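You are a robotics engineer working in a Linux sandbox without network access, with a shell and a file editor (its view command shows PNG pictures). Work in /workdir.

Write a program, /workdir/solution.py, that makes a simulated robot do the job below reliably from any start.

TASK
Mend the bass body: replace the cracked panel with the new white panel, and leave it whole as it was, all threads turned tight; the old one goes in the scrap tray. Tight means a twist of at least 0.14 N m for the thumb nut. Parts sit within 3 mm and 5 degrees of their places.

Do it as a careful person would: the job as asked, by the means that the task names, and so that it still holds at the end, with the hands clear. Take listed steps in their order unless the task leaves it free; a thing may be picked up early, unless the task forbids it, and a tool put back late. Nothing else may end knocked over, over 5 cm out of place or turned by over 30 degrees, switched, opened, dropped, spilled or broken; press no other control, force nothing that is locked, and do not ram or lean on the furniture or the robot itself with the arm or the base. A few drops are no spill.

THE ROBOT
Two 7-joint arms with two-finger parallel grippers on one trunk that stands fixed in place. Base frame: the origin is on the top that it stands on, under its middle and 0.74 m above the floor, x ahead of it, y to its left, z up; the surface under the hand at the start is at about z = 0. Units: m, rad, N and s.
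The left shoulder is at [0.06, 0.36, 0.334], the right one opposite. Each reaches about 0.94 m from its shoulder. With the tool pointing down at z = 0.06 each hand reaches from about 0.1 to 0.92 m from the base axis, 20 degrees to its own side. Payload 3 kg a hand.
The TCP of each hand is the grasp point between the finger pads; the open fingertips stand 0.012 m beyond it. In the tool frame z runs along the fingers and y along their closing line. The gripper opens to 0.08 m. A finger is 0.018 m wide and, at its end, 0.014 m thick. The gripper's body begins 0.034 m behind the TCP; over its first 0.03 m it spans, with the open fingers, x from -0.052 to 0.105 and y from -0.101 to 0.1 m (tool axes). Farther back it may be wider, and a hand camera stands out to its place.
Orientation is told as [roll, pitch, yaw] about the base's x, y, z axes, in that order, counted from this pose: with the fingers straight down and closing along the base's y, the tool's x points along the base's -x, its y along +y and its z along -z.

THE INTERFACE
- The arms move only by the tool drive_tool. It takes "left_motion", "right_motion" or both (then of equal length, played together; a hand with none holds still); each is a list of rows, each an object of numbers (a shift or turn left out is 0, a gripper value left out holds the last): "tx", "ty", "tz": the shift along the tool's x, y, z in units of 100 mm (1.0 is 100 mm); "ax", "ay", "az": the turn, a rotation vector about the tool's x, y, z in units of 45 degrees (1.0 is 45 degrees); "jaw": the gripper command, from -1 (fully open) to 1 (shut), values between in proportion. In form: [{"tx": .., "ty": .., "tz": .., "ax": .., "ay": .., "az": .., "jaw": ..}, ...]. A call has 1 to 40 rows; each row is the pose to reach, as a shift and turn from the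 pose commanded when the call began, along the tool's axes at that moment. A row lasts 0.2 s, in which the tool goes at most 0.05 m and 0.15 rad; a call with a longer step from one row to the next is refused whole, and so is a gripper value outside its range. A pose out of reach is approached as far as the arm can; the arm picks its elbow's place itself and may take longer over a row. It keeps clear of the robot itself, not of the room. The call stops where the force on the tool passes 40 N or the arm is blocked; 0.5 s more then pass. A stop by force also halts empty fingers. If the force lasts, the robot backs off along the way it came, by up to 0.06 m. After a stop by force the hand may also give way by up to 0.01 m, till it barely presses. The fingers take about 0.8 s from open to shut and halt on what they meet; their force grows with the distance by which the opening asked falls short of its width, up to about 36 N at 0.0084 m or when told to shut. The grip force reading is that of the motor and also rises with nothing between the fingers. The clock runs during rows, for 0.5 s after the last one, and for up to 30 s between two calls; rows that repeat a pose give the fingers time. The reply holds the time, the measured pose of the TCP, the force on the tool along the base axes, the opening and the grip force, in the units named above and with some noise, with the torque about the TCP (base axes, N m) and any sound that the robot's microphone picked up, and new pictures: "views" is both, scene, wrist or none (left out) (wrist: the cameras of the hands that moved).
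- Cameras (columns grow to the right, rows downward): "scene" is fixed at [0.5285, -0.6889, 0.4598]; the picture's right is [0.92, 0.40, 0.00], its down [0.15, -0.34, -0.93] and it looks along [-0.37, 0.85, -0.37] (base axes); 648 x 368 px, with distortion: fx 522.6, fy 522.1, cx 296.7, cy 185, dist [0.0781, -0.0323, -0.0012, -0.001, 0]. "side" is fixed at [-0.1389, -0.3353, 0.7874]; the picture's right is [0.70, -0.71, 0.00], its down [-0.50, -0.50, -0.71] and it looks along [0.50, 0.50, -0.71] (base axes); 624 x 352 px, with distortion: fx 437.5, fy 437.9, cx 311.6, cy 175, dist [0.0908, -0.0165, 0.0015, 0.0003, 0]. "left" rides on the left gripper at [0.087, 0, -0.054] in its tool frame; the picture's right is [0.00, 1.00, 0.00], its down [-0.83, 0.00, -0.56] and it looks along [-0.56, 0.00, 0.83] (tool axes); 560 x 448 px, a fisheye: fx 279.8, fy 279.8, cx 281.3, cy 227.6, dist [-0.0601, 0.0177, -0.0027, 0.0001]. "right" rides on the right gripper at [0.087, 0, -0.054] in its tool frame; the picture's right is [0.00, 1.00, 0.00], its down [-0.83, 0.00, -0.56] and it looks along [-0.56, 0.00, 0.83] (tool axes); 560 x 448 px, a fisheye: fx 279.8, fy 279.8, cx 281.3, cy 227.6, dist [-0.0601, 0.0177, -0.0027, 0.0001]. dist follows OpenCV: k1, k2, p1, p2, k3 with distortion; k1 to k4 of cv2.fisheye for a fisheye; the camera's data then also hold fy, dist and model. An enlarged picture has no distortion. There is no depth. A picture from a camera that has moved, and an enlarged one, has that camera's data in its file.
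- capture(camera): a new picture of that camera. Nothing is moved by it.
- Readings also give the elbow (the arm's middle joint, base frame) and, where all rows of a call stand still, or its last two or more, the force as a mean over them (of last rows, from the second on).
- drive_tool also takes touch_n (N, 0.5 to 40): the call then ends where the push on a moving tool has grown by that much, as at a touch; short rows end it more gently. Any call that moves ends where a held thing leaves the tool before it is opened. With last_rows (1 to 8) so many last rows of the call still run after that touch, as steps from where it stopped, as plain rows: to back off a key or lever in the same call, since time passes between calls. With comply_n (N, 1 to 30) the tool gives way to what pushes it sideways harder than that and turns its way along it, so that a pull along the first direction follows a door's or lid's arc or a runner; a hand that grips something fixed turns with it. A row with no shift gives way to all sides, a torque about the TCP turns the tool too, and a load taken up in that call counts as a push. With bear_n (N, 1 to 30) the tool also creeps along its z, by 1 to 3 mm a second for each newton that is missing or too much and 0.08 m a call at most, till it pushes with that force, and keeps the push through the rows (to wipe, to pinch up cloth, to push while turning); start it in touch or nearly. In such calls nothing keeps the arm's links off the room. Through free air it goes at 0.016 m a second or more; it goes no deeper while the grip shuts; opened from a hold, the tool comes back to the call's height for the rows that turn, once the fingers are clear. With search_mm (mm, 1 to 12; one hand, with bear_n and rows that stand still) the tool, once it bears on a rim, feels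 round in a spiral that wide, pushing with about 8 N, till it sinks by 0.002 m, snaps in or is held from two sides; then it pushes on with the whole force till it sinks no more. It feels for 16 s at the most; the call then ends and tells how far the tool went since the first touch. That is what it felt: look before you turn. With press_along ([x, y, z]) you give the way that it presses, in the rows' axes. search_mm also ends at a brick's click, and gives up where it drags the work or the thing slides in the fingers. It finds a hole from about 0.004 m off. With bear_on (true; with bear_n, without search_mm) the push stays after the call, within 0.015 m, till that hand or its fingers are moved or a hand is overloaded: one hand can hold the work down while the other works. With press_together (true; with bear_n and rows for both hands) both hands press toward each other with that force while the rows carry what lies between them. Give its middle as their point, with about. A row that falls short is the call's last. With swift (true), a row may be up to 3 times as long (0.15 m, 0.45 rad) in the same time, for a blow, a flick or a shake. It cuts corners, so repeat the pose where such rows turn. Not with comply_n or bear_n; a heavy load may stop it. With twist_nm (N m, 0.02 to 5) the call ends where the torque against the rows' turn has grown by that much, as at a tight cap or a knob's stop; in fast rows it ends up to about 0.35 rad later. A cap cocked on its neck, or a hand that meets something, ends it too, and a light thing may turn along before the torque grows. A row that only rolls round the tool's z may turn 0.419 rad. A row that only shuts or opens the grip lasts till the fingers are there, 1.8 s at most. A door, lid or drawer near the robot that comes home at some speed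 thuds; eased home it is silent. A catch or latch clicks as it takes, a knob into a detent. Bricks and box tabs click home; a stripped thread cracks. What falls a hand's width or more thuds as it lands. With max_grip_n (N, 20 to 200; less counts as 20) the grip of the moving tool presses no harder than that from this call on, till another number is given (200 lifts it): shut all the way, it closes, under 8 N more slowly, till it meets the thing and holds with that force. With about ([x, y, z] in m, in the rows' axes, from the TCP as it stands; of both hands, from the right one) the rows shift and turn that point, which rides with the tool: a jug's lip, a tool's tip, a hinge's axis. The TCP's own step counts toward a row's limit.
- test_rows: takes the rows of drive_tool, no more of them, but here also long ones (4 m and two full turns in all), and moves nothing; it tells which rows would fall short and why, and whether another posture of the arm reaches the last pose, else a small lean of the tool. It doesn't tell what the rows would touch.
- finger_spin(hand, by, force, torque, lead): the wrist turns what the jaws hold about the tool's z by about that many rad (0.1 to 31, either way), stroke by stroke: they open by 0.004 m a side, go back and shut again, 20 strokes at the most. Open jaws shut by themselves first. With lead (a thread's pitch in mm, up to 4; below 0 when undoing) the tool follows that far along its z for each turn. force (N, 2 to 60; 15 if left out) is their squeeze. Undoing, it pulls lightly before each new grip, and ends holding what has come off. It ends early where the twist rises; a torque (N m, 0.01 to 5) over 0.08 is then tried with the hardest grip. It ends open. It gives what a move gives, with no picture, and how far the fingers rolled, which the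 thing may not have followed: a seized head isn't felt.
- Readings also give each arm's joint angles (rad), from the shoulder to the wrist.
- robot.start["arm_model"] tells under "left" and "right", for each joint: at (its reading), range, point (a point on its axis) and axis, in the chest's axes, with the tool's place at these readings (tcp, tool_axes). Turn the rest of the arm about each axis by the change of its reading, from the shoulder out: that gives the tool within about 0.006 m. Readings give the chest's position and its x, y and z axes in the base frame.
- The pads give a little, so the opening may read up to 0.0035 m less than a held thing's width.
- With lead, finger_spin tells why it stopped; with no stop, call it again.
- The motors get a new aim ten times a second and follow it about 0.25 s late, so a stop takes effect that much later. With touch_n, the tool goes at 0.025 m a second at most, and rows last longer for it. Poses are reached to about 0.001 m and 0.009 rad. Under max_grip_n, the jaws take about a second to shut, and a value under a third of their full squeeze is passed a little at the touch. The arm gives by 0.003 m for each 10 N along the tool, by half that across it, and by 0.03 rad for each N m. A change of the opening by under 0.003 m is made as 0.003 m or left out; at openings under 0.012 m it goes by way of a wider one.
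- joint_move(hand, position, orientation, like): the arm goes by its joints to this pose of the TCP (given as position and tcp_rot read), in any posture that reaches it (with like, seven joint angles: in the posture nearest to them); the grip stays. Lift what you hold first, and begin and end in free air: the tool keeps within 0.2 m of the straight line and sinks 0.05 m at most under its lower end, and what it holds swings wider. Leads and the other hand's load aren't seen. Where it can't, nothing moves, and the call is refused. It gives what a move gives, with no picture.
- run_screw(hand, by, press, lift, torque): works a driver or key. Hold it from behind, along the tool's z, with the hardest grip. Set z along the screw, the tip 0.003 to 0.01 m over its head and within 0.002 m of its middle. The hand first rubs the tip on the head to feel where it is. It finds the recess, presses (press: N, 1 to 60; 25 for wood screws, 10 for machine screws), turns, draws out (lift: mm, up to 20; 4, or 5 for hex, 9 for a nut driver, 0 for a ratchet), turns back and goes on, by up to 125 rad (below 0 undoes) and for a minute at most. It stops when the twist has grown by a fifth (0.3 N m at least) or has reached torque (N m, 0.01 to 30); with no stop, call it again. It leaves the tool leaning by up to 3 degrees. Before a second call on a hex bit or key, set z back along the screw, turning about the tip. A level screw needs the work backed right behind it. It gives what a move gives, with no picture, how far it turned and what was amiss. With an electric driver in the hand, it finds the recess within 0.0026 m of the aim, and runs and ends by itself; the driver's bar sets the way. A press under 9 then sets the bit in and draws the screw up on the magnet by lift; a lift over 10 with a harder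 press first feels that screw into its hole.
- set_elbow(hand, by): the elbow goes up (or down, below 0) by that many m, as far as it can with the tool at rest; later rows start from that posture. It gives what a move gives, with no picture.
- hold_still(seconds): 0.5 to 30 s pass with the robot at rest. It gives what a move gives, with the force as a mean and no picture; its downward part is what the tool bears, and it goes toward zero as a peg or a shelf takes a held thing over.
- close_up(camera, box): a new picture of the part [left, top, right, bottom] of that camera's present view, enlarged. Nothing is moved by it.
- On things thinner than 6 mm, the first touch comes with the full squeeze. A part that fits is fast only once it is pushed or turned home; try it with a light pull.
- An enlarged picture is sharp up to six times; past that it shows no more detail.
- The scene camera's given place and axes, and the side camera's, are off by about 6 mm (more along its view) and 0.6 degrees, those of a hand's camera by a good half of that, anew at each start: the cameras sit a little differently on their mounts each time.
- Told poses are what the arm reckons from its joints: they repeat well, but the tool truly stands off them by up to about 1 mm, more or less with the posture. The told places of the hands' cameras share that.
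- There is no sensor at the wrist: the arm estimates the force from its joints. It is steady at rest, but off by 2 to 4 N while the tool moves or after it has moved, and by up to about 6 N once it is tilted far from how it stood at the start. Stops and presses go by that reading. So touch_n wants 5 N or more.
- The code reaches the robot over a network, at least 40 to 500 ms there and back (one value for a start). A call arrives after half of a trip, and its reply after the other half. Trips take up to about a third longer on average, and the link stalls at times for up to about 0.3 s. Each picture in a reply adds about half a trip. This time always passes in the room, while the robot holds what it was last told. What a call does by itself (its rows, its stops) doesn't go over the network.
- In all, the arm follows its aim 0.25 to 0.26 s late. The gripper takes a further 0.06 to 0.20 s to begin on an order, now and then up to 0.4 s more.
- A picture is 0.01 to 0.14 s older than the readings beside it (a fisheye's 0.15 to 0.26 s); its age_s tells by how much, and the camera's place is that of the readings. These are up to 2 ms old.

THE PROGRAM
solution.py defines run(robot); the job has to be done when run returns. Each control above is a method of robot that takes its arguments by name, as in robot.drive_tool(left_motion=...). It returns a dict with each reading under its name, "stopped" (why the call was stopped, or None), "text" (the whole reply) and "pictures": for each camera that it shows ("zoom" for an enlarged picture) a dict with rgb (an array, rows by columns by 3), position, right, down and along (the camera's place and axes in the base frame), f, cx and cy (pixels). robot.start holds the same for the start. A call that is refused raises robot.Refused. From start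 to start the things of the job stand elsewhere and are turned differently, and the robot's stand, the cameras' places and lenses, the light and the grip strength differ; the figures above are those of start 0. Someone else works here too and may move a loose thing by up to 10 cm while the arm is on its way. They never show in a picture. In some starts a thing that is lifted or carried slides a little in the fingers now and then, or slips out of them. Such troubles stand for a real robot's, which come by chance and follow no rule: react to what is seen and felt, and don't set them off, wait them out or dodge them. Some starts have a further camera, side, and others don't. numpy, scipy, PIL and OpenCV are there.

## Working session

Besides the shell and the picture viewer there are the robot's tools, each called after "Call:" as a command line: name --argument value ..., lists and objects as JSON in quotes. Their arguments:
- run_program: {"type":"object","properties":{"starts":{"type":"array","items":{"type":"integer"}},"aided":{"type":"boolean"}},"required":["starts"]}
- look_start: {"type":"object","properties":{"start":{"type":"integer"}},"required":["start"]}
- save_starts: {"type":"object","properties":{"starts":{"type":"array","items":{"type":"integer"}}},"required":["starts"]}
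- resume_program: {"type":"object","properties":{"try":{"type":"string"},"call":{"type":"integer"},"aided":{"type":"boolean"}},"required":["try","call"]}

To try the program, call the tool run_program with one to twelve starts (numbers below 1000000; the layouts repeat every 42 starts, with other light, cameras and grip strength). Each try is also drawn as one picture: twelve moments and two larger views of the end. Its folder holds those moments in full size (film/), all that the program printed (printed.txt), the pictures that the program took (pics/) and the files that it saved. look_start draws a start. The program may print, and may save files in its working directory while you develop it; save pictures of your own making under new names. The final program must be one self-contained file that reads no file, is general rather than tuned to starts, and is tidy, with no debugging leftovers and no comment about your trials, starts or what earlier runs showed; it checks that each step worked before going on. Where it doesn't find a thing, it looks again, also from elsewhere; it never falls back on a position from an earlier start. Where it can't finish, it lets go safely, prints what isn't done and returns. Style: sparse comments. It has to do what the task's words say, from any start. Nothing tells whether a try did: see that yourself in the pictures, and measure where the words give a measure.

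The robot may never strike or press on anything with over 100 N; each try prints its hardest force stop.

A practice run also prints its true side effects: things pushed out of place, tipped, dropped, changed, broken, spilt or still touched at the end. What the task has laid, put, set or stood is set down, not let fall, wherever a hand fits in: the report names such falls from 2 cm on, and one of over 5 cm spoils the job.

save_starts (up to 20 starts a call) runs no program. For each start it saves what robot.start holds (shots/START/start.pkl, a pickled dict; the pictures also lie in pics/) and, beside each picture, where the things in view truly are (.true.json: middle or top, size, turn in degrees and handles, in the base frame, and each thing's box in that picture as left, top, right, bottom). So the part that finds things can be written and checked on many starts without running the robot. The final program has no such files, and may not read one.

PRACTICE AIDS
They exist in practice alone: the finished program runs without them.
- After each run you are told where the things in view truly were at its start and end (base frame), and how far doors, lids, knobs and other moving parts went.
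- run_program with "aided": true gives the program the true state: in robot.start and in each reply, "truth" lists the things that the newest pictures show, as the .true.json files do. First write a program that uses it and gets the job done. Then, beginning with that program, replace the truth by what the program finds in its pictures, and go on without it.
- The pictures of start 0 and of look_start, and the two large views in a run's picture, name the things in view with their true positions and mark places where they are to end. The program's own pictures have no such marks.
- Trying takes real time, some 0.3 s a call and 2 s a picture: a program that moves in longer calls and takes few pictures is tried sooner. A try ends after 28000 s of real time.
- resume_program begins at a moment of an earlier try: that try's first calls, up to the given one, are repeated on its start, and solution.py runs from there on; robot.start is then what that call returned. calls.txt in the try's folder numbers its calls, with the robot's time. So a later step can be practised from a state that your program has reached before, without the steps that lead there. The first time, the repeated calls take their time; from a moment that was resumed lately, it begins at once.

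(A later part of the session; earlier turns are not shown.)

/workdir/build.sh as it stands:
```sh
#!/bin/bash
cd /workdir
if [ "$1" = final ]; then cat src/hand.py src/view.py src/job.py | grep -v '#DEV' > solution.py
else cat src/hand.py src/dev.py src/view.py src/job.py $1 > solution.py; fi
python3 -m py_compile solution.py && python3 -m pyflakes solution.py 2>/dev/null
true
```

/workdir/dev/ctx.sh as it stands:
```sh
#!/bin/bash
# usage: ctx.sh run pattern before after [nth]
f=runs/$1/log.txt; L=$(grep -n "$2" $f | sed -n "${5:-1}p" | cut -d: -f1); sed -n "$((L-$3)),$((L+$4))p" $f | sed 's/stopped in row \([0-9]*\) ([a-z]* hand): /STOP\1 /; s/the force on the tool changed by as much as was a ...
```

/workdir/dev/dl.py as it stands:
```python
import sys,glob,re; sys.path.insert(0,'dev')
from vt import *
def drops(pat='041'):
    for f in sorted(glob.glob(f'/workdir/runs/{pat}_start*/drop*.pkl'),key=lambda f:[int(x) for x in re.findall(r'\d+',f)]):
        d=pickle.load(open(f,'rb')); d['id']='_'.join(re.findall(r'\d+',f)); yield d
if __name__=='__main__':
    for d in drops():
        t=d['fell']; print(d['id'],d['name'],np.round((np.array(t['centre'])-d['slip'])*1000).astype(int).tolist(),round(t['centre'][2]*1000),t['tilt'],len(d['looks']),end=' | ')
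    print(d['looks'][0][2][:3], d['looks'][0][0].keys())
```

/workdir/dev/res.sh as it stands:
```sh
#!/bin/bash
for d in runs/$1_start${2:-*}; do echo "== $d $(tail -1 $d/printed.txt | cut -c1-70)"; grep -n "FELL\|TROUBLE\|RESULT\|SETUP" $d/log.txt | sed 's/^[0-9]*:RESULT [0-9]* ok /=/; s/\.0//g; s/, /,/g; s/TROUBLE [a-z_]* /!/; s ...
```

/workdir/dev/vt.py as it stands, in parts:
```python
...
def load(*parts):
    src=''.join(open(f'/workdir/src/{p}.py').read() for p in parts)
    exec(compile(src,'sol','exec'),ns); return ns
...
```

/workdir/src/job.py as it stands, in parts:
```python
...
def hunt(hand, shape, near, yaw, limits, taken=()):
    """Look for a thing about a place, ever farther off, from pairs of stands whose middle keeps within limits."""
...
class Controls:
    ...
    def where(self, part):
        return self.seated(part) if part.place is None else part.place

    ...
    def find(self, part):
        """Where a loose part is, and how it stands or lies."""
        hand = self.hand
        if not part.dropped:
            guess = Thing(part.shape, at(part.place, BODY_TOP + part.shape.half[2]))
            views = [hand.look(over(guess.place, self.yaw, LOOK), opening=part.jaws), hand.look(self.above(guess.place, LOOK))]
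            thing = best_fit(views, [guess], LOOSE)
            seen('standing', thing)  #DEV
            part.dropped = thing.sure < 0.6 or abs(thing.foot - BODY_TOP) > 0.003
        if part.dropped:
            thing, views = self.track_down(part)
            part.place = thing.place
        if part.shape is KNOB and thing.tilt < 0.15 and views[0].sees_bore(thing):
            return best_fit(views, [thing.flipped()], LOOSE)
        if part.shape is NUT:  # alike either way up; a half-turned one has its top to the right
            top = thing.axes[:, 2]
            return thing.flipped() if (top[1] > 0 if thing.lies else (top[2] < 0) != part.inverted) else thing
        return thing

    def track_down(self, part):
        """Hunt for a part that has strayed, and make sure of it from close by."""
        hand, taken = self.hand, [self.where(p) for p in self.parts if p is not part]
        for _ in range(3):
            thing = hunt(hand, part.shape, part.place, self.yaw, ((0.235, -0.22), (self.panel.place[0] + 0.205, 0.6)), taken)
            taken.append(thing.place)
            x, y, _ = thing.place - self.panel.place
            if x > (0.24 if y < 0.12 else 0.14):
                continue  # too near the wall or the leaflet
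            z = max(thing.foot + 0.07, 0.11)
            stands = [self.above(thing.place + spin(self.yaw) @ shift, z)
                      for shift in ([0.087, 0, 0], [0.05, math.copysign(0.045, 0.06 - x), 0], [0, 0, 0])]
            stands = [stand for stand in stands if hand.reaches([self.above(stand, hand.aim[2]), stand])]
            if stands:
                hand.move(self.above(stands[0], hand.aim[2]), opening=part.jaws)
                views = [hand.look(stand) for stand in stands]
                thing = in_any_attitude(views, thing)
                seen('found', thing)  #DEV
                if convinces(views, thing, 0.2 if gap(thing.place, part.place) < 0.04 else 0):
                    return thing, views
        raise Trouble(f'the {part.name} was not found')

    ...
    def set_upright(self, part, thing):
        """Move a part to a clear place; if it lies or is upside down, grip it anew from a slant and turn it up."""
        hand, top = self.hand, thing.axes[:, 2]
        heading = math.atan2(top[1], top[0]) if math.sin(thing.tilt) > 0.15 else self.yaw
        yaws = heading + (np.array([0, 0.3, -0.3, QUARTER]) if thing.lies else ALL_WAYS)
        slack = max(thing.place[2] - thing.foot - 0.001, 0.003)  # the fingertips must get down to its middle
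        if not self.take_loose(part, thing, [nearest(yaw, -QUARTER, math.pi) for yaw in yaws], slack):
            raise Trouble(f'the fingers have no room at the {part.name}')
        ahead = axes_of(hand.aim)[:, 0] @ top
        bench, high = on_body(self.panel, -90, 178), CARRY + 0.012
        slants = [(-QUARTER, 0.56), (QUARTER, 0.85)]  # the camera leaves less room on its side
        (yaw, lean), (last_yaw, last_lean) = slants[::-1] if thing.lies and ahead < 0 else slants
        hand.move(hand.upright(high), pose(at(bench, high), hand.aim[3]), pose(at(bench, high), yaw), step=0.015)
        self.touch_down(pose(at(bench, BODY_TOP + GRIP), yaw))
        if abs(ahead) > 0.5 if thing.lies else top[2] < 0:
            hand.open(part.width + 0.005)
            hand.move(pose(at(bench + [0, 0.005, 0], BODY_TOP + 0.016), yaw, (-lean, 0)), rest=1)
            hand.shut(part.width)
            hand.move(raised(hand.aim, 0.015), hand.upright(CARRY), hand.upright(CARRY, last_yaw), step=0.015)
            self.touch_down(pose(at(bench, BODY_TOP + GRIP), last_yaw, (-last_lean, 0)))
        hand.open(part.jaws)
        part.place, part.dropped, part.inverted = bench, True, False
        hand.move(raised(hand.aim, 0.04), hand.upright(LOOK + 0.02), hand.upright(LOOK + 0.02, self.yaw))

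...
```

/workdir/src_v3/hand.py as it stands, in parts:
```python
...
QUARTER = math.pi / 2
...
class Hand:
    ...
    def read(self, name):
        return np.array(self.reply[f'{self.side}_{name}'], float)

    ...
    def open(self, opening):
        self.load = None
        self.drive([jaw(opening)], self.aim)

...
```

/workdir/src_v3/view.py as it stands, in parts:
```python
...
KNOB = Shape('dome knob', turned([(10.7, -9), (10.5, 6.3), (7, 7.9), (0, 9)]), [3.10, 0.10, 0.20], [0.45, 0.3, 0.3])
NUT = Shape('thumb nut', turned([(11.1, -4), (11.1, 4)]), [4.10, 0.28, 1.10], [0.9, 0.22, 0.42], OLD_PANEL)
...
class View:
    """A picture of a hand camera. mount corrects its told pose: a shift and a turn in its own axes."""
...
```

```bash
cd /workdir && W=170 dev/ctx.sh 050_start102 "FELL 5" 1 42 | grep -v " test " | cut -c1-170; cat dev/vd.py | head -20
```

```text
 #323 t501.0 l [0.2584,-0.0403,0.0921] [-1.571,0.0,0.0] F [-0.9,-0.5,0.6] Mz -0.11 op 0.0257 0.1 1.0 
FELL 5 dome knob 3 [4.0,2.0,29.0] -92.0 31
 #324 t502.2 l [0.2584,-0.0403,0.092] [-1.571,0.0,0.0] F [-0.9,-0.5,0.6] Mz -0.12 op 0.0337 0.0 
 #325 t503.2 l [0.258,-0.0402,0.1201] [-1.571,0.0,0.0] F [0.0,-0.5,-2.6] Mz -0.05 op 0.0337 0.0 
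 #326 t504.0 l [0.258,-0.0403,0.12] [-1.571,0.0,0.0] F [0.0,-0.5,-2.6] Mz -0.05 op 0.0337 0.0 
 #327 t505.4 l [0.2532,-0.0817,0.1201] [-1.571,0.0,0.0] F [0.4,1.1,1.0] Mz 0.0 op 0.0337 0.0 wrist 
SEE watch cracked panel [0.2535,-0.1131,0.048] yaw 90.1 tilt 0 sure 1.0 sw -0.03 err [-0.5,-0.1,0.0] true yaw -90.0 tilt 0
 #328 t506.8 l [0.2535,-0.029,0.1203] [-1.571,0.0,0.0] F [-1.0,-0.7,0.0] Mz -0.08 op 0.0337 0.2 wrist 
SEE on post dome knob [0.2576,-0.0371,0.0783] yaw 0.0 tilt 0 sure 0.58 sw 0.12 err [0.6,1.9,1.3] true yaw -92.0 tilt 31
 #330 t508.0 l [0.2536,-0.0284,0.1697] [-1.562,-0.002,-0.002] F [0.6,0.0,-0.1] Mz -0.02 op 0.0337 0.1 
 #331 t509.3 l [0.2235,-0.0607,0.1703] [-1.562,-0.002,-0.002] F [0.3,2.1,-0.2] Mz -0.06 op 0.0337 0.1 wrist 
 #332 t511.0 l [0.2937,-0.0605,0.1702] [-1.571,-0.002,-0.002] F [-0.2,1.0,-0.4] Mz 0.06 op 0.0337 0.0 wrist 
SEE cand dome knob [0.3893,0.0299,0.0622] yaw 111.7 tilt 90 sure 0.32 sw 0.14 err [10.3,64.9,9.2] true yaw -99.0 tilt 0
SEE cand dome knob [0.3908,0.0296,0.0664] yaw 73.1 tilt 90 sure 0.31 sw 0.13 err [11.8,64.6,13.4] true yaw -99.0 tilt 0
SEE cand dome knob [0.2793,-0.0696,0.0075] yaw 175.4 tilt 98 sure 0.4 sw 0.2 err [22.3,-30.6,-69.5] true yaw -92.0 tilt 31
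SEE cand dome knob [0.328,0.0314,0.0506] yaw 0.0 tilt 0 sure 0.6 sw -0.21 err [-51.0,66.4,-2.4] true yaw -99.0 tilt 0
SEE cand dome knob [0.3524,0.0312,0.0485] yaw 0.0 tilt 0 sure 0.61 sw -0.16 err [-26.6,66.2,-4.5] true yaw -99.0 tilt 0
SEE cand dome knob [0.2931,0.0308,0.0725] yaw 96.5 tilt 94 sure 0.44 sw -0.07 err [36.1,69.8,-4.5] true yaw -92.0 tilt 31
SEE cand dome knob [0.3708,0.0305,0.0531] yaw -3.8 tilt 98 sure 0.5 sw 0.1 err [-8.2,65.5,0.1] true yaw -99.0 tilt 0
SEE cand dome knob [0.3634,0.0308,0.0522] yaw 0.0 tilt 0 sure 0.62 sw -0.09 err [-15.6,65.8,-0.8] true yaw -99.0 tilt 0
SEE cand dome knob [0.3094,0.0307,0.0742] yaw 90.9 tilt 94 sure 0.53 sw -0.01 err [52.4,69.7,-2.8] true yaw -92.0 tilt 31
SEE cand dome knob [0.3708,0.0305,0.0534] yaw 10.7 tilt 98 sure 0.51 sw 0.1 err [-8.2,65.5,0.4] true yaw -99.0 tilt 0
SEE cand dome knob [0.3527,0.0313,0.0352] yaw 0.0 tilt 0 sure 0.61 sw 0.29 err [-26.3,66.3,-17.8] true yaw -99.0 tilt 0
SEE cand dome knob [0.3795,0.0299,0.0652] yaw 0.0 tilt 0 sure 0.47 sw 0.02 err [0.5,64.9,12.2] true yaw -99.0 tilt 0
 #336 t529.1 l [0.3634,-0.0562,0.1701] [-1.572,-0.002,0.0] F [-1.0,-1.1,-1.0] Mz 0.04 op 0.0337 0.1 
 #337 t530.5 l [0.3638,-0.0558,0.1132] [-1.571,-0.0,-0.002] F [-0.4,0.5,0.3] Mz -0.04 op 0.0337 0.1 wrist 
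 #338 t531.9 l [0.3184,-0.0194,0.1133] [-1.571,0.0,0.005] F [-1.1,-0.6,0.4] Mz 0.09 op 0.0337 0.1 wrist 
 #339 t533.3 l [0.3629,0.031,0.1132] [-1.571,0.002,0.005] F [-0.1,-0.2,-0.1] Mz -0.04 op 0.0337 0.1 wrist 
SEE found dome knob [0.3648,0.0324,0.0536] yaw 89.6 tilt 94 sure 0.19 sw -0.0 err [-14.2,67.4,0.6] true yaw -99.0 tilt 0
 #341 t535.3 l [0.3625,0.031,0.1699] [-1.564,-0.002,0.001] F [0.4,-0.5,-1.3] Mz -0.11 op 0.0337 0.1 
 #342 t537.3 l [0.2229,-0.061,0.1703] [-1.569,0.0,0.0] F [0.6,0.2,0.1] Mz -0.02 op 0.0337 0.1 wrist 
 #343 t538.9 l [0.2939,-0.0604,0.17] [-1.569,0.0,0.0] F [1.5,-0.5,0.8] Mz -0.12 op 0.0337 0.0 wrist 
SEE cand dome knob [0.2793,-0.0775,0.0006] yaw 0.0 tilt 0 sure 0.47 sw -0.04 err [22.3,-38.5,-76.4] true yaw -92.0 tilt 31
SEE cand dome knob [0.3809,0.0293,0.0694] yaw -176.4 tilt 6 sure 0.48 sw 0.01 err [1.9,64.3,16.4] true yaw -99.0 tilt 0
SEE cand dome knob [0.3837,0.0294,0.0656] yaw 0.2 tilt 34 sure 0.32 sw 0.14 err [4.7,64.4,12.6] true yaw -99.0 tilt 0
SEE cand dome knob [0.3323,0.0315,0.0486] yaw 0.0 tilt 0 sure 0.59 sw -0.28 err [-46.7,66.5,-4.4] true yaw -99.0 tilt 0
SEE cand dome knob [0.2958,0.0305,0.073] yaw 86.1 tilt 94 sure 0.44 sw -0.03 err [38.8,69.5,-4.0] true yaw -92.0 tilt 31
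SEE cand dome knob [0.3541,0.0311,0.0478] yaw 0.0 tilt 0 sure 0.62 sw -0.14 err [-24.9,66.1,-5.2] true yaw -99.0 tilt 0
SEE cand dome knob [0.3732,0.0301,0.0576] yaw 1.1 tilt 100 sure 0.5 sw 0.07 err [-5.8,65.1,4.6] true yaw -99.0 tilt 0
import sys,os; sys.path.insert(0,'dev')
from dl import *
S=load('hand','view'); S['log']=lambda *a:None
globals().update({k:v for k,v in S.items() if not k.startswith('__')})
run=sys.argv[1]; rows=[]
for a in sys.argv[2:]:
    s,n,ks=a.split(':'); d=pickle.load(open(f'runs/{run}_start{s}/drop{n}.pkl','rb')); row=[]
    for k in ks.split(','):
        p,fa,T=d['looks'][int(k)]; v=View(p,d['mount'],fa); c=v.project(np.array(d['fell']['centre'])).astype(int); x,y=np.clip(c-60,0,[440,328])
        im=cv2.resize(v.rgb[y:y+120,x:x+120],None,fx=2,fy=2,interpolation=cv2.INTER_CUBIC); cv2.putText(im,f"{s}_{n} v{k} t{d['fell']['tilt']}",(3,12),0,.4,(255,255,255),1); row.append(im)
    rows.append(np.hstack(row))
show('m.png',np.vstack(rows))
```

```bash
cd /workdir && dev/res.sh 050 105;  dev/res.sh 050 115; dev/res.sh 050 106; dev/res.sh 050 101; dev/res.sh 050 114
```

```text
== runs/050_start105 ok
49:1 tip [15,15,11]t89 =87 142:2 tip [16,9,11]t90 =89 239:3 knob 1 [13,26,13]t180 =152 379:4 knob 2 [4,3,30]t39 491:!knob 2 was not found 602:!knob 2 was not found =428 770:5 knob 3 [0,-0,24]t0 =20 843:6 nut 1 [15,26,8]t0 =48 916:7 nut 1 [7,12,8]t0 =53 1014:8 nut 2 [0,0,16]t0 =97 1090:9 nut 2 [0,-0,16]t0 =97 1191:10 nut 3 [1,-1,16]t0 =98 1267:11 nut 3 [16,12,8]t180 =35 1407:12 nut 3 [36,20,0]t180 1438:!nut 3 is upside down =300 1603:13 nut 2 [33,18,6]t90 =391 1745:14 nut 1 [3,7,14]t90 1807:!nut 1 is upside down =365 1973:15 knob 3 [0,-1,24]t0 =17 2023:16 knob 2 [34,14,5]t0 =58 2102:17 knob 1 [0,-2,24]t0 =16 2152:18 tip [15,5,14]t0 =42 
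== runs/050_start115 ok
48:1 tip [10,5,14]t0 =45 112:2 tip [17,7,14]t0 =52 180:3 knob 1 [16,29,13]t180 =142 307:4 knob 2 [3,2,30]t28 387:!knob 2 was not found 466:!knob 2 was not found 545:!knob 2 was not found =327 632:5 knob 3 [56,42,5]t0 =36 720:6 nut 1 [-1,-0,16]t0 =27 770:7 nut 1 [-1,-0,16]t0 =108 872:8 nut 2 [30,21,4]t26 =77 959:9 nut 2 [0,-0,16]t0 =104 1060:10 nut 3 [19,10,8]t0 =42 1122:11 nut 3 [50,18,0]t0 =43 1248:12 nut 3 [48,10,0]t180 1343:!nut 3 does not get tight 1399:!nut 3 does not get tight 1415:!nut 3 is upside down =950 1576:13 nut 2 [0,-1,16]t0 =132 1655:14 nut 1 [1,-1,16]t0 =129 1736:15 knob 3 [7,0,33]t23 1795:!a part slipped from fingers =130 1863:16 knob 2 [38,11,6]t90 =99 1963:17 knob 1 [14,24,14]t88 =95 2061:18 tip [36,21,6]t0 =55 
== runs/050_start106 ok
48:1 tip [14,10,11]t90 79:!left hand met something 110:!left hand met something =164 204:2 tip [35,9,3]t90 =93 300:3 knob 1 [17,26,13]t0 =36 366:4 knob 2 [40,22,6]t90 =102 475:5 knob 3 [1,-0,24]t0 =20 548:6 nut 1 [33,52,4]t24 =87 644:7 nut 1 [1,-1,16]t0 =100 745:8 nut 2 [33,22,6]t90 =96 841:9 nut 2 [34,20,0]t180 =39 929:10 nut 3 [1,1,16]t0 =99 1005:11 nut 3 [20,9,8]t0 =39 1132:12 nut 3 [26,12,6]t41 =183 1253:13 nut 2 [9,28,12]t24 =202 1374:14 nut 1 [34,51,4]t23 1447:!left hand met something =232 1519:15 knob 3 [73,4,6]t88 =96 1620:16 knob 2 [2,-1,24]t0 =17 1670:17 knob 1 [50,21,6]t88 =137 1803:18 tip [15,8,14]t0 =41 
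== runs/050_start101 ok
48:1 tip [19,16,11]t90 =105 165:2 tip [-6,-49,3]t88 =103 261:3 knob 1 [36,37,6]t88 =126 369:4 knob 2 [42,12,6]t88 =106 466:5 knob 3 [38,-3,6]t90 =107 586:6 nut 1 [16,27,8]t180 =43 648:7 nut 1 [10,17,8]t180 =41 735:8 nut 2 [27,5,5]t151 =47 798:9 nut 2 [-1,1,8]t180 =29 873:10 nut 3 [38,22,0]t0 =44 935:11 nut 3 [43,42,0]t0 =41 1062:12 nut 3 [27,13,5]t150 1098:!fingers do not hold nut 3 1192:!nut 3 does not get tight 1250:!nut 3 does not get tight 1266:!nut 3 is upside down =1072 1434:13 nut 2 [26,22,6]t33 =199 1531:14 nut 1 [25,13,6]t38 =235 1653:15 knob 3 [78,15,5]t0 =51 1723:16 knob 2 [40,1,6]t88 =110 1822:17 knob 1 [1,1,24]t0 =22 1873:18 tip [0,-13,11]t89 =110 
== runs/050_start114 ok
48:1 tip [18,6,11]t90 =95 141:2 tip [-2,-0,29]t14 =94 239:3 knob 1 [-0,-0,24]t0 =22 290:4 knob 2 [43,10,6]t88 321:!left hand cannot reach there =169 453:5 knob 3 [49,53,5]t0 =36 542:6 nut 1 [3,13,14]t90 595:!grasp missed =188 699:7 nut 1 [-0,1,8]t180 =25 770:SETUP FAILED a part slipped from fingers 831:9 nut 2 [10,8,14]t90 =109 960:10 nut 3 [-0,0,16]t0 =100 1037:11 nut 3 [-0,0,16]t0 =99 1114:!a part slipped from fingers 1206:12 nut 3 [22,23,6]t140 1262:!nut 3 is upside down =347 1425:13 nut 2 [0,-1,8]t180 1441:!nut 2 is upside down 1509:!left hand cannot reach there 1573:!nut 2 is upside down 1641:!left hand cannot reach there 1705:!nut 2 is upside down =661 1868:14 nut 1 [-0,-1,8]t180 1884:!nut 1 is upside down 1979:!a part slipped from fingers =340 2100:15 knob 3 [13,5,23]t88 =96 2199:16 knob 2 [8,3,33]t18 =96 2298:17 knob 1 [4,19,14]t88 =98 2396:18 tip [7,11,11]t90 =97 
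```

```bash
cd /workdir && for n in 1 3; do W=210 dev/ctx.sh 050_start106 "met something" 5 0 $n; echo; done; W=230 dev/ctx.sh 050_start114 "cannot reach" 3 0 1;  W=230 dev/ctx.sh 050_start114 "cannot reach" 3 0 2
```

```text
 #61 t105.4 l [0.4319,-0.205,0.1086] [-1.572,-0.004,0.002] F [-0.7,-0.4,0.4] Mz -0.08 op 0.0129 40.9 HELD switch tip [2,1,6] y3 t91
 #62 t106.4 l [0.4312,-0.2053,0.0732] [-1.574,-0.003,0.001] F [-0.4,0.0,0.8] Mz 0.01 op 0.0129 41.1 HELD switch tip [2,2,5] y3 t91
 #63 t109.1 l [0.4314,-0.2052,0.0571] [-1.574,-0.003,0.003] F [-0.7,-0.2,0.7] Mz 0.04 op 0.0129 40.9 5 STOP10 touch HELD switch tip [2,2,5] y3 t91
 #64 t110.1 l [0.4314,-0.2054,0.0573] [-1.566,0.003,0.005] F [-0.4,-0.9,1.5] Mz 0.04 op 0.0179 0.0 
 #65 t112.0 l [0.4322,-0.1991,0.061] [-1.567,-0.553,-0.001] F [-2.8,-1.2,1.3] Mz 0.07 op 0.0179 0.0 STOP6 the force on the tool passed its limit at 40 N (the readings 
TROUBLE take_off the left hand met something

 #1206 t2207.1 l [0.2532,-0.1353,0.0658] [0.0,0.005,-0.003] F [-0.5,4.4,1.7] Mz 0.21 op 0.0209 41.7 
 #1207 t2209.7 l [0.2532,-0.1355,0.0665] [-4.002,0.001,-0.004] F [-0.6,0.9,4.2] Mz 0.25 op 0.0209 40.9 0.3 
 #1208 t2214.0 l [0.253,-0.1351,0.0657] [0.0,0.0,0.002] F [-0.5,2.6,1.6] Mz 0.23 op 0.0202 41.0 
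 #1209 t2216.7 l [0.2533,-0.1359,0.0664] [-3.998,-0.001,-0.002] F [-0.1,2.9,4.6] Mz 0.21 op 0.0202 41.2 0.3 
 #1210 t2218.1 l [0.2512,-0.1361,0.0666] [-3.78,-0.005,0.001] F [-0.5,-0.2,1.2] Mz 0.23 op 0.0313 0.0 STOP3 the force on the tool passed its limit at 40 N (the readings 
TROUBLE put_on the left hand met something

 #266 t438.2 l [0.4319,-0.254,0.0578] [1.573,0.002,0.002] F [0.6,0.6,1.8] Mz 0.13 op 0.0198 37.0 5 STOP11 touch HELD dome knob [-1,0,4] y1 t87
 #267 t439.2 l [0.4319,-0.254,0.0578] [1.573,0.002,0.002] F [0.7,0.5,1.3] Mz 0.13 op 0.0259 0.1 
 #268 t440.1 l [0.4315,-0.2535,0.0575] [1.573,-0.066,0.002] F [-0.2,0.0,3.0] Mz 0.16 op 0.0259 0.0 ["left hand out of reach,approached as far as the arm can: row 1 (row 1: the arm would meet the robot's body; short by 0.0 m and 0.
TROUBLE take_off the left hand cannot reach there
 #1223 t2255.5 l [0.4323,-0.2505,0.0579] [1.573,-0.004,-0.0] F [-2.7,-0.7,1.1] Mz 0.12 op 0.0208 37.4 5 STOP11 touch HELD thumb nut [0,0,3] y180 t90
 #1224 t2256.7 l [0.4325,-0.2497,0.0578] [1.573,-0.004,-0.0] F [-1.9,-0.5,2.0] Mz 0.12 op 0.0258 0.0 
 #1225 t2257.5 l [0.4322,-0.2499,0.0578] [1.573,-0.07,0.002] F [0.8,-0.2,-0.3] Mz 0.15 op 0.0258 0.1 ["left hand out of reach,approached as far as the arm can: row 1 (row 1: the arm would meet the robot's body; short by 0.0 m and 
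TROUBLE put_on the left hand cannot reach there
```

```bash
cd /workdir && for r in 045_start104 045_start123 050_start123 050_start101; do W=250 dev/ctx.sh $r "limit at 40" 1 1; echo; done
```

```text
 #315 t831.3 l [0.3065,-0.082,0.0944] [-1.601,-0.002,0.005] F [-1.0,0.3,-0.5] Mz 0.09 op 0.0203 45.4 HELD thumb nut [0,1,9] y128 t0
 #316 t834.5 l [0.3059,-0.0829,0.075] [-1.601,-0.002,0.005] F [-1.1,2.6,-1.6] Mz 0.16 op 0.0203 44.8 6 STOP12 the force on the tool passed its limit at 40 N (the reading HELD thumb nut [0,0,9] y127 t0
THREAD thumb nut 1 0.075

 #207 t446.9 r [0.2814,-0.0538,0.103] [1.543,0.003,-0.009] F [0.6,0.0,2.0] Mz -0.06 op 0.0492 0.1 
 #208 t448.9 r [0.2831,-0.0542,0.0731] [1.543,0.003,-0.007] F [0.5,0.1,1.3] Mz -0.09 op 0.0492 0.0 10 STOP8 the force on the tool passed its limit at 40 N (the reading 
 #209 t450.4 r [0.2828,-0.0538,0.1357] [1.544,0.002,-0.005] F [-0.7,-0.1,1.6] Mz -0.15 op 0.0492 0.1 

 #890 t1422.1 r [0.2294,-0.0873,0.1031] [1.56,0.011,-0.007] F [-1.5,-1.3,2.1] Mz -0.11 op 0.0492 0.0 
 #891 t1423.6 r [0.2304,-0.0871,0.0861] [1.56,0.011,-0.011] F [-2.5,-2.1,4.3] Mz -0.08 op 0.0492 0.1 10 STOP5 the force on the tool passed its limit at 40 N (the reading 
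 #892 t1424.6 r [0.2301,-0.0876,0.1346] [1.558,0.01,-0.012] F [-1.7,-1.3,0.1] Mz -0.17 op 0.0492 0.0 

 #1313 t3081.2 l [0.2809,-0.1269,0.0966] [-0.035,-0.0,-0.002] F [0.2,0.1,-0.6] Mz 0.1 op 0.0342 0.0 
 #1314 t3083.7 l [0.2799,-0.1263,0.0644] [-0.035,-0.0,-0.002] F [-0.1,-0.8,-0.2] Mz 0.05 op 0.0342 0.0 10 STOP8 the force on the tool passed its limit at 40 N (the readings 
 #1315 t3084.7 l [0.28,-0.1261,0.0656] [-0.035,-0.0,-0.002] F [-0.8,-0.3,-1.3] Mz -0.04 op 0.0342 0.0 
```

```bash
cd /workdir && python3 - <<'E'
p='src/job.py'; s=open(p).read()
def rep(a,b,n=1):
    global s
    assert s.count(a)==n,(a,s.count(a))
    s=s.replace(a,b)
rep("""        hand, taken = self.hand, [self.where(p) for p in self.parts if p is not part]
""","""        hand = self.hand
        taken = [self.where(p) for p in self.parts if p is not part and (part.shape, p.shape) != (KNOB, NUT)]
""")
rep("(-QUARTER, 0.56)","(-QUARTER, 0.53)")
open(p,'w').write(s)
E
cat > dev/ev11.py <<'E'
import sys; sys.path.insert(0,'dev')
from dl import *
S=load('hand','view','job'); S['log']=lambda *a:None; S['seen']=lambda *a:None
globals().update({k:v for k,v in S.items() if not k.startswith('__')})
for r,n in (('102',5),('105',4),('115',4),('114',16),('115',15)):
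    d=pickle.load(open(f'runs/050_start{r}/drop{n}.pkl','rb')); V=[View(p,d['mount'],fa) for p,fa,T in d['looks']]
    class H:
        aim=np.array([0,0,.17,0,0,0.]); it=iter(V[2:])
        def reaches(s,p): return True
        def upright(s,z): return s.aim
        def move(s,*a,**k): pass
        def look(s,*a): return next(s.it)
    t=hunt(H(),KNOB,d['slip'],-QUARTER,((0.235,-0.22),(0.5,0.6)))
    print(r,n,np.round((t.place-d['fell']['centre'])*1000,1),round(math.degrees(t.tilt)),d['fell']['tilt'],round(t.sure,2))
E
python3 dev/ev11.py
```

```text
102 5 [-0.2 -0.3 -0.6] 30 31 0.95
105 4 [-0.3  0.7 -1.4] 31 39 0.82
115 4 [-0.3  0.7 -0.8] 27 28 0.88
114 16 [ -7.3  45.4 -10. ] 0 18 0.97
115 15 [ 40.5   3.4 -27.1] 88 23 0.94
```

```bash
cd /workdir && ./build.sh final && cp solution.py dev/final_b.py && python3 - <<'E'
import ast,builtins,symtable
src=open('solution.py').read()
tree=ast.parse(src)
top={n.name for n in tree.body if isinstance(n,(ast.FunctionDef,ast.ClassDef))}
for n in tree.body:
    if isinstance(n,ast.Assign):
        top|={x.id for t in n.targets for x in ast.walk(t) if isinstance(x,ast.Name)}
    if isinstance(n,(ast.Import,ast.ImportFrom)): top|={a.asname or a.name for a in n.names}
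def walk(t):
    for s in t.get_symbols():
        if s.is_global() and s.is_referenced() and s.get_name() not in top and not hasattr(builtins,s.get_name()): print('undefined',t.get_name(),s.get_name())
        if t.get_type()=='function' and s.is_local() and not s.is_referenced() and s.get_name() not in('_','self') and not any(s.get_name() in [x.get_name() for x in c.get_symbols()] for c in t.get_children()): print('unused',t.get_name(),s.get_name())
    for c in t.get_children(): walk(c)
walk(symtable.symtable(src,'s','exec'))
used={x.id for x in ast.walk(tree) if isinstance(x,ast.Name) and isinstance(x.ctx,ast.Load)}|{x.attr for x in ast.walk(tree) if isinstance(x,ast.Attribute) and isinstance(x.ctx,ast.Load)}
print('unused top',top-used,[f.name for f in ast.walk(tree) if isinstance(f,ast.FunctionDef) and f.name not in used and not f.name.startswith('__')])
print(len(src.splitlines()),max(map(len,src.splitlines())))
E
grep -n "open(\|truth\|DEV\|log(" solution.py | grep -v "hand.open\|def open"; grep -n "#" solution.py | cut -c1-170
```

```text
unused genexpr .0
unused move opening
unused genexpr .0
unused turned a
unused slab length
unused slab width
unused slab height
unused slab corner
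unused genexpr .0
unused genexpr .0
unused genexpr .0
unused genexpr d
unused genexpr .0
unused genexpr .0
unused genexpr .0
unused genexpr .0
unused genexpr .0
unused misses now
unused genexpr .0
unused genexpr .0
unused hunt yaw
unused hunt count
unused hunt x
unused hunt y
unused genexpr .0
unused genexpr .0
unused track_down z
unused can_hold along
unused genexpr .0
unused genexpr .0
unused genexpr .0
unused top {'run'} ['run']
1208 129
285:    log = np.log(rgb + 4.0)
207:# Colours are [log brightness, log red/green, log green/blue].
239:POSTS = (-0.072, -0.024, 0.024, 0.072)  # along a panel; the first is the switch
375:        clear_of_foot = points @ up > np.min(shape.points @ up) + 0.2 * shape.half[2]  # shadows and reflections blur the foot
404:# How far a pose may be off, in shift and turn along its own axes; zero holds it.
412:NEAR, WIDE = (9, 5, 3, 2), (20, 14, 9, 5, 3, 2)  # pixels within which edges are sought, round by round
418:    play[-1, :len(things)] = 0.4  # pixels by which blur may swell an outline
511:    if shape.round and 0.35 < other.sure < 0.8:  # stronger edges nearby may have misled the fit
523:GRIP = 0.014  # of the TCP over the foot of what it takes: the fingertips stay 2 mm clear
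524:CARRY = 0.083 + GRIP  # over the posts and knobs
529:THREAD = 39.5  # rad from the seat till a nut is free
531:NUT_FREE = 0.060  # foot of a nut that rests on its stud
702:        if part.shape is NUT:  # alike either way up; a half-turned one has its top to the right
716:                continue  # too near the wall or the leaflet
784:        slack = max(thing.place[2] - thing.foot - 0.001, 0.003)  # the fingertips must get down to its middle
789:        slants = [(-QUARTER, 0.53), (QUARTER, 0.85)]  # the camera leaves less room on its side
826:        start = math.atan2(y, x) - 0.8 + way * STROKE / 2  # centred in the wrist's range
872:                self.strokes(part, 2, 1, lead=0, step=0.2)  # a last nip; the pads slip before the thread can suffer
932:        part.inverted = hand.pose[2] < rest - 0.004  # the thread catches only one way up
1106:        tray = best_fit([view], [self.tray], LEVEL * [0, 1, 0, 0, 0, 1], WIDE)  # only its long sides show
1149:        self.hand.call('set_elbow', hand=self.hand.side, by=0.2)  # out of the other arm's way
```

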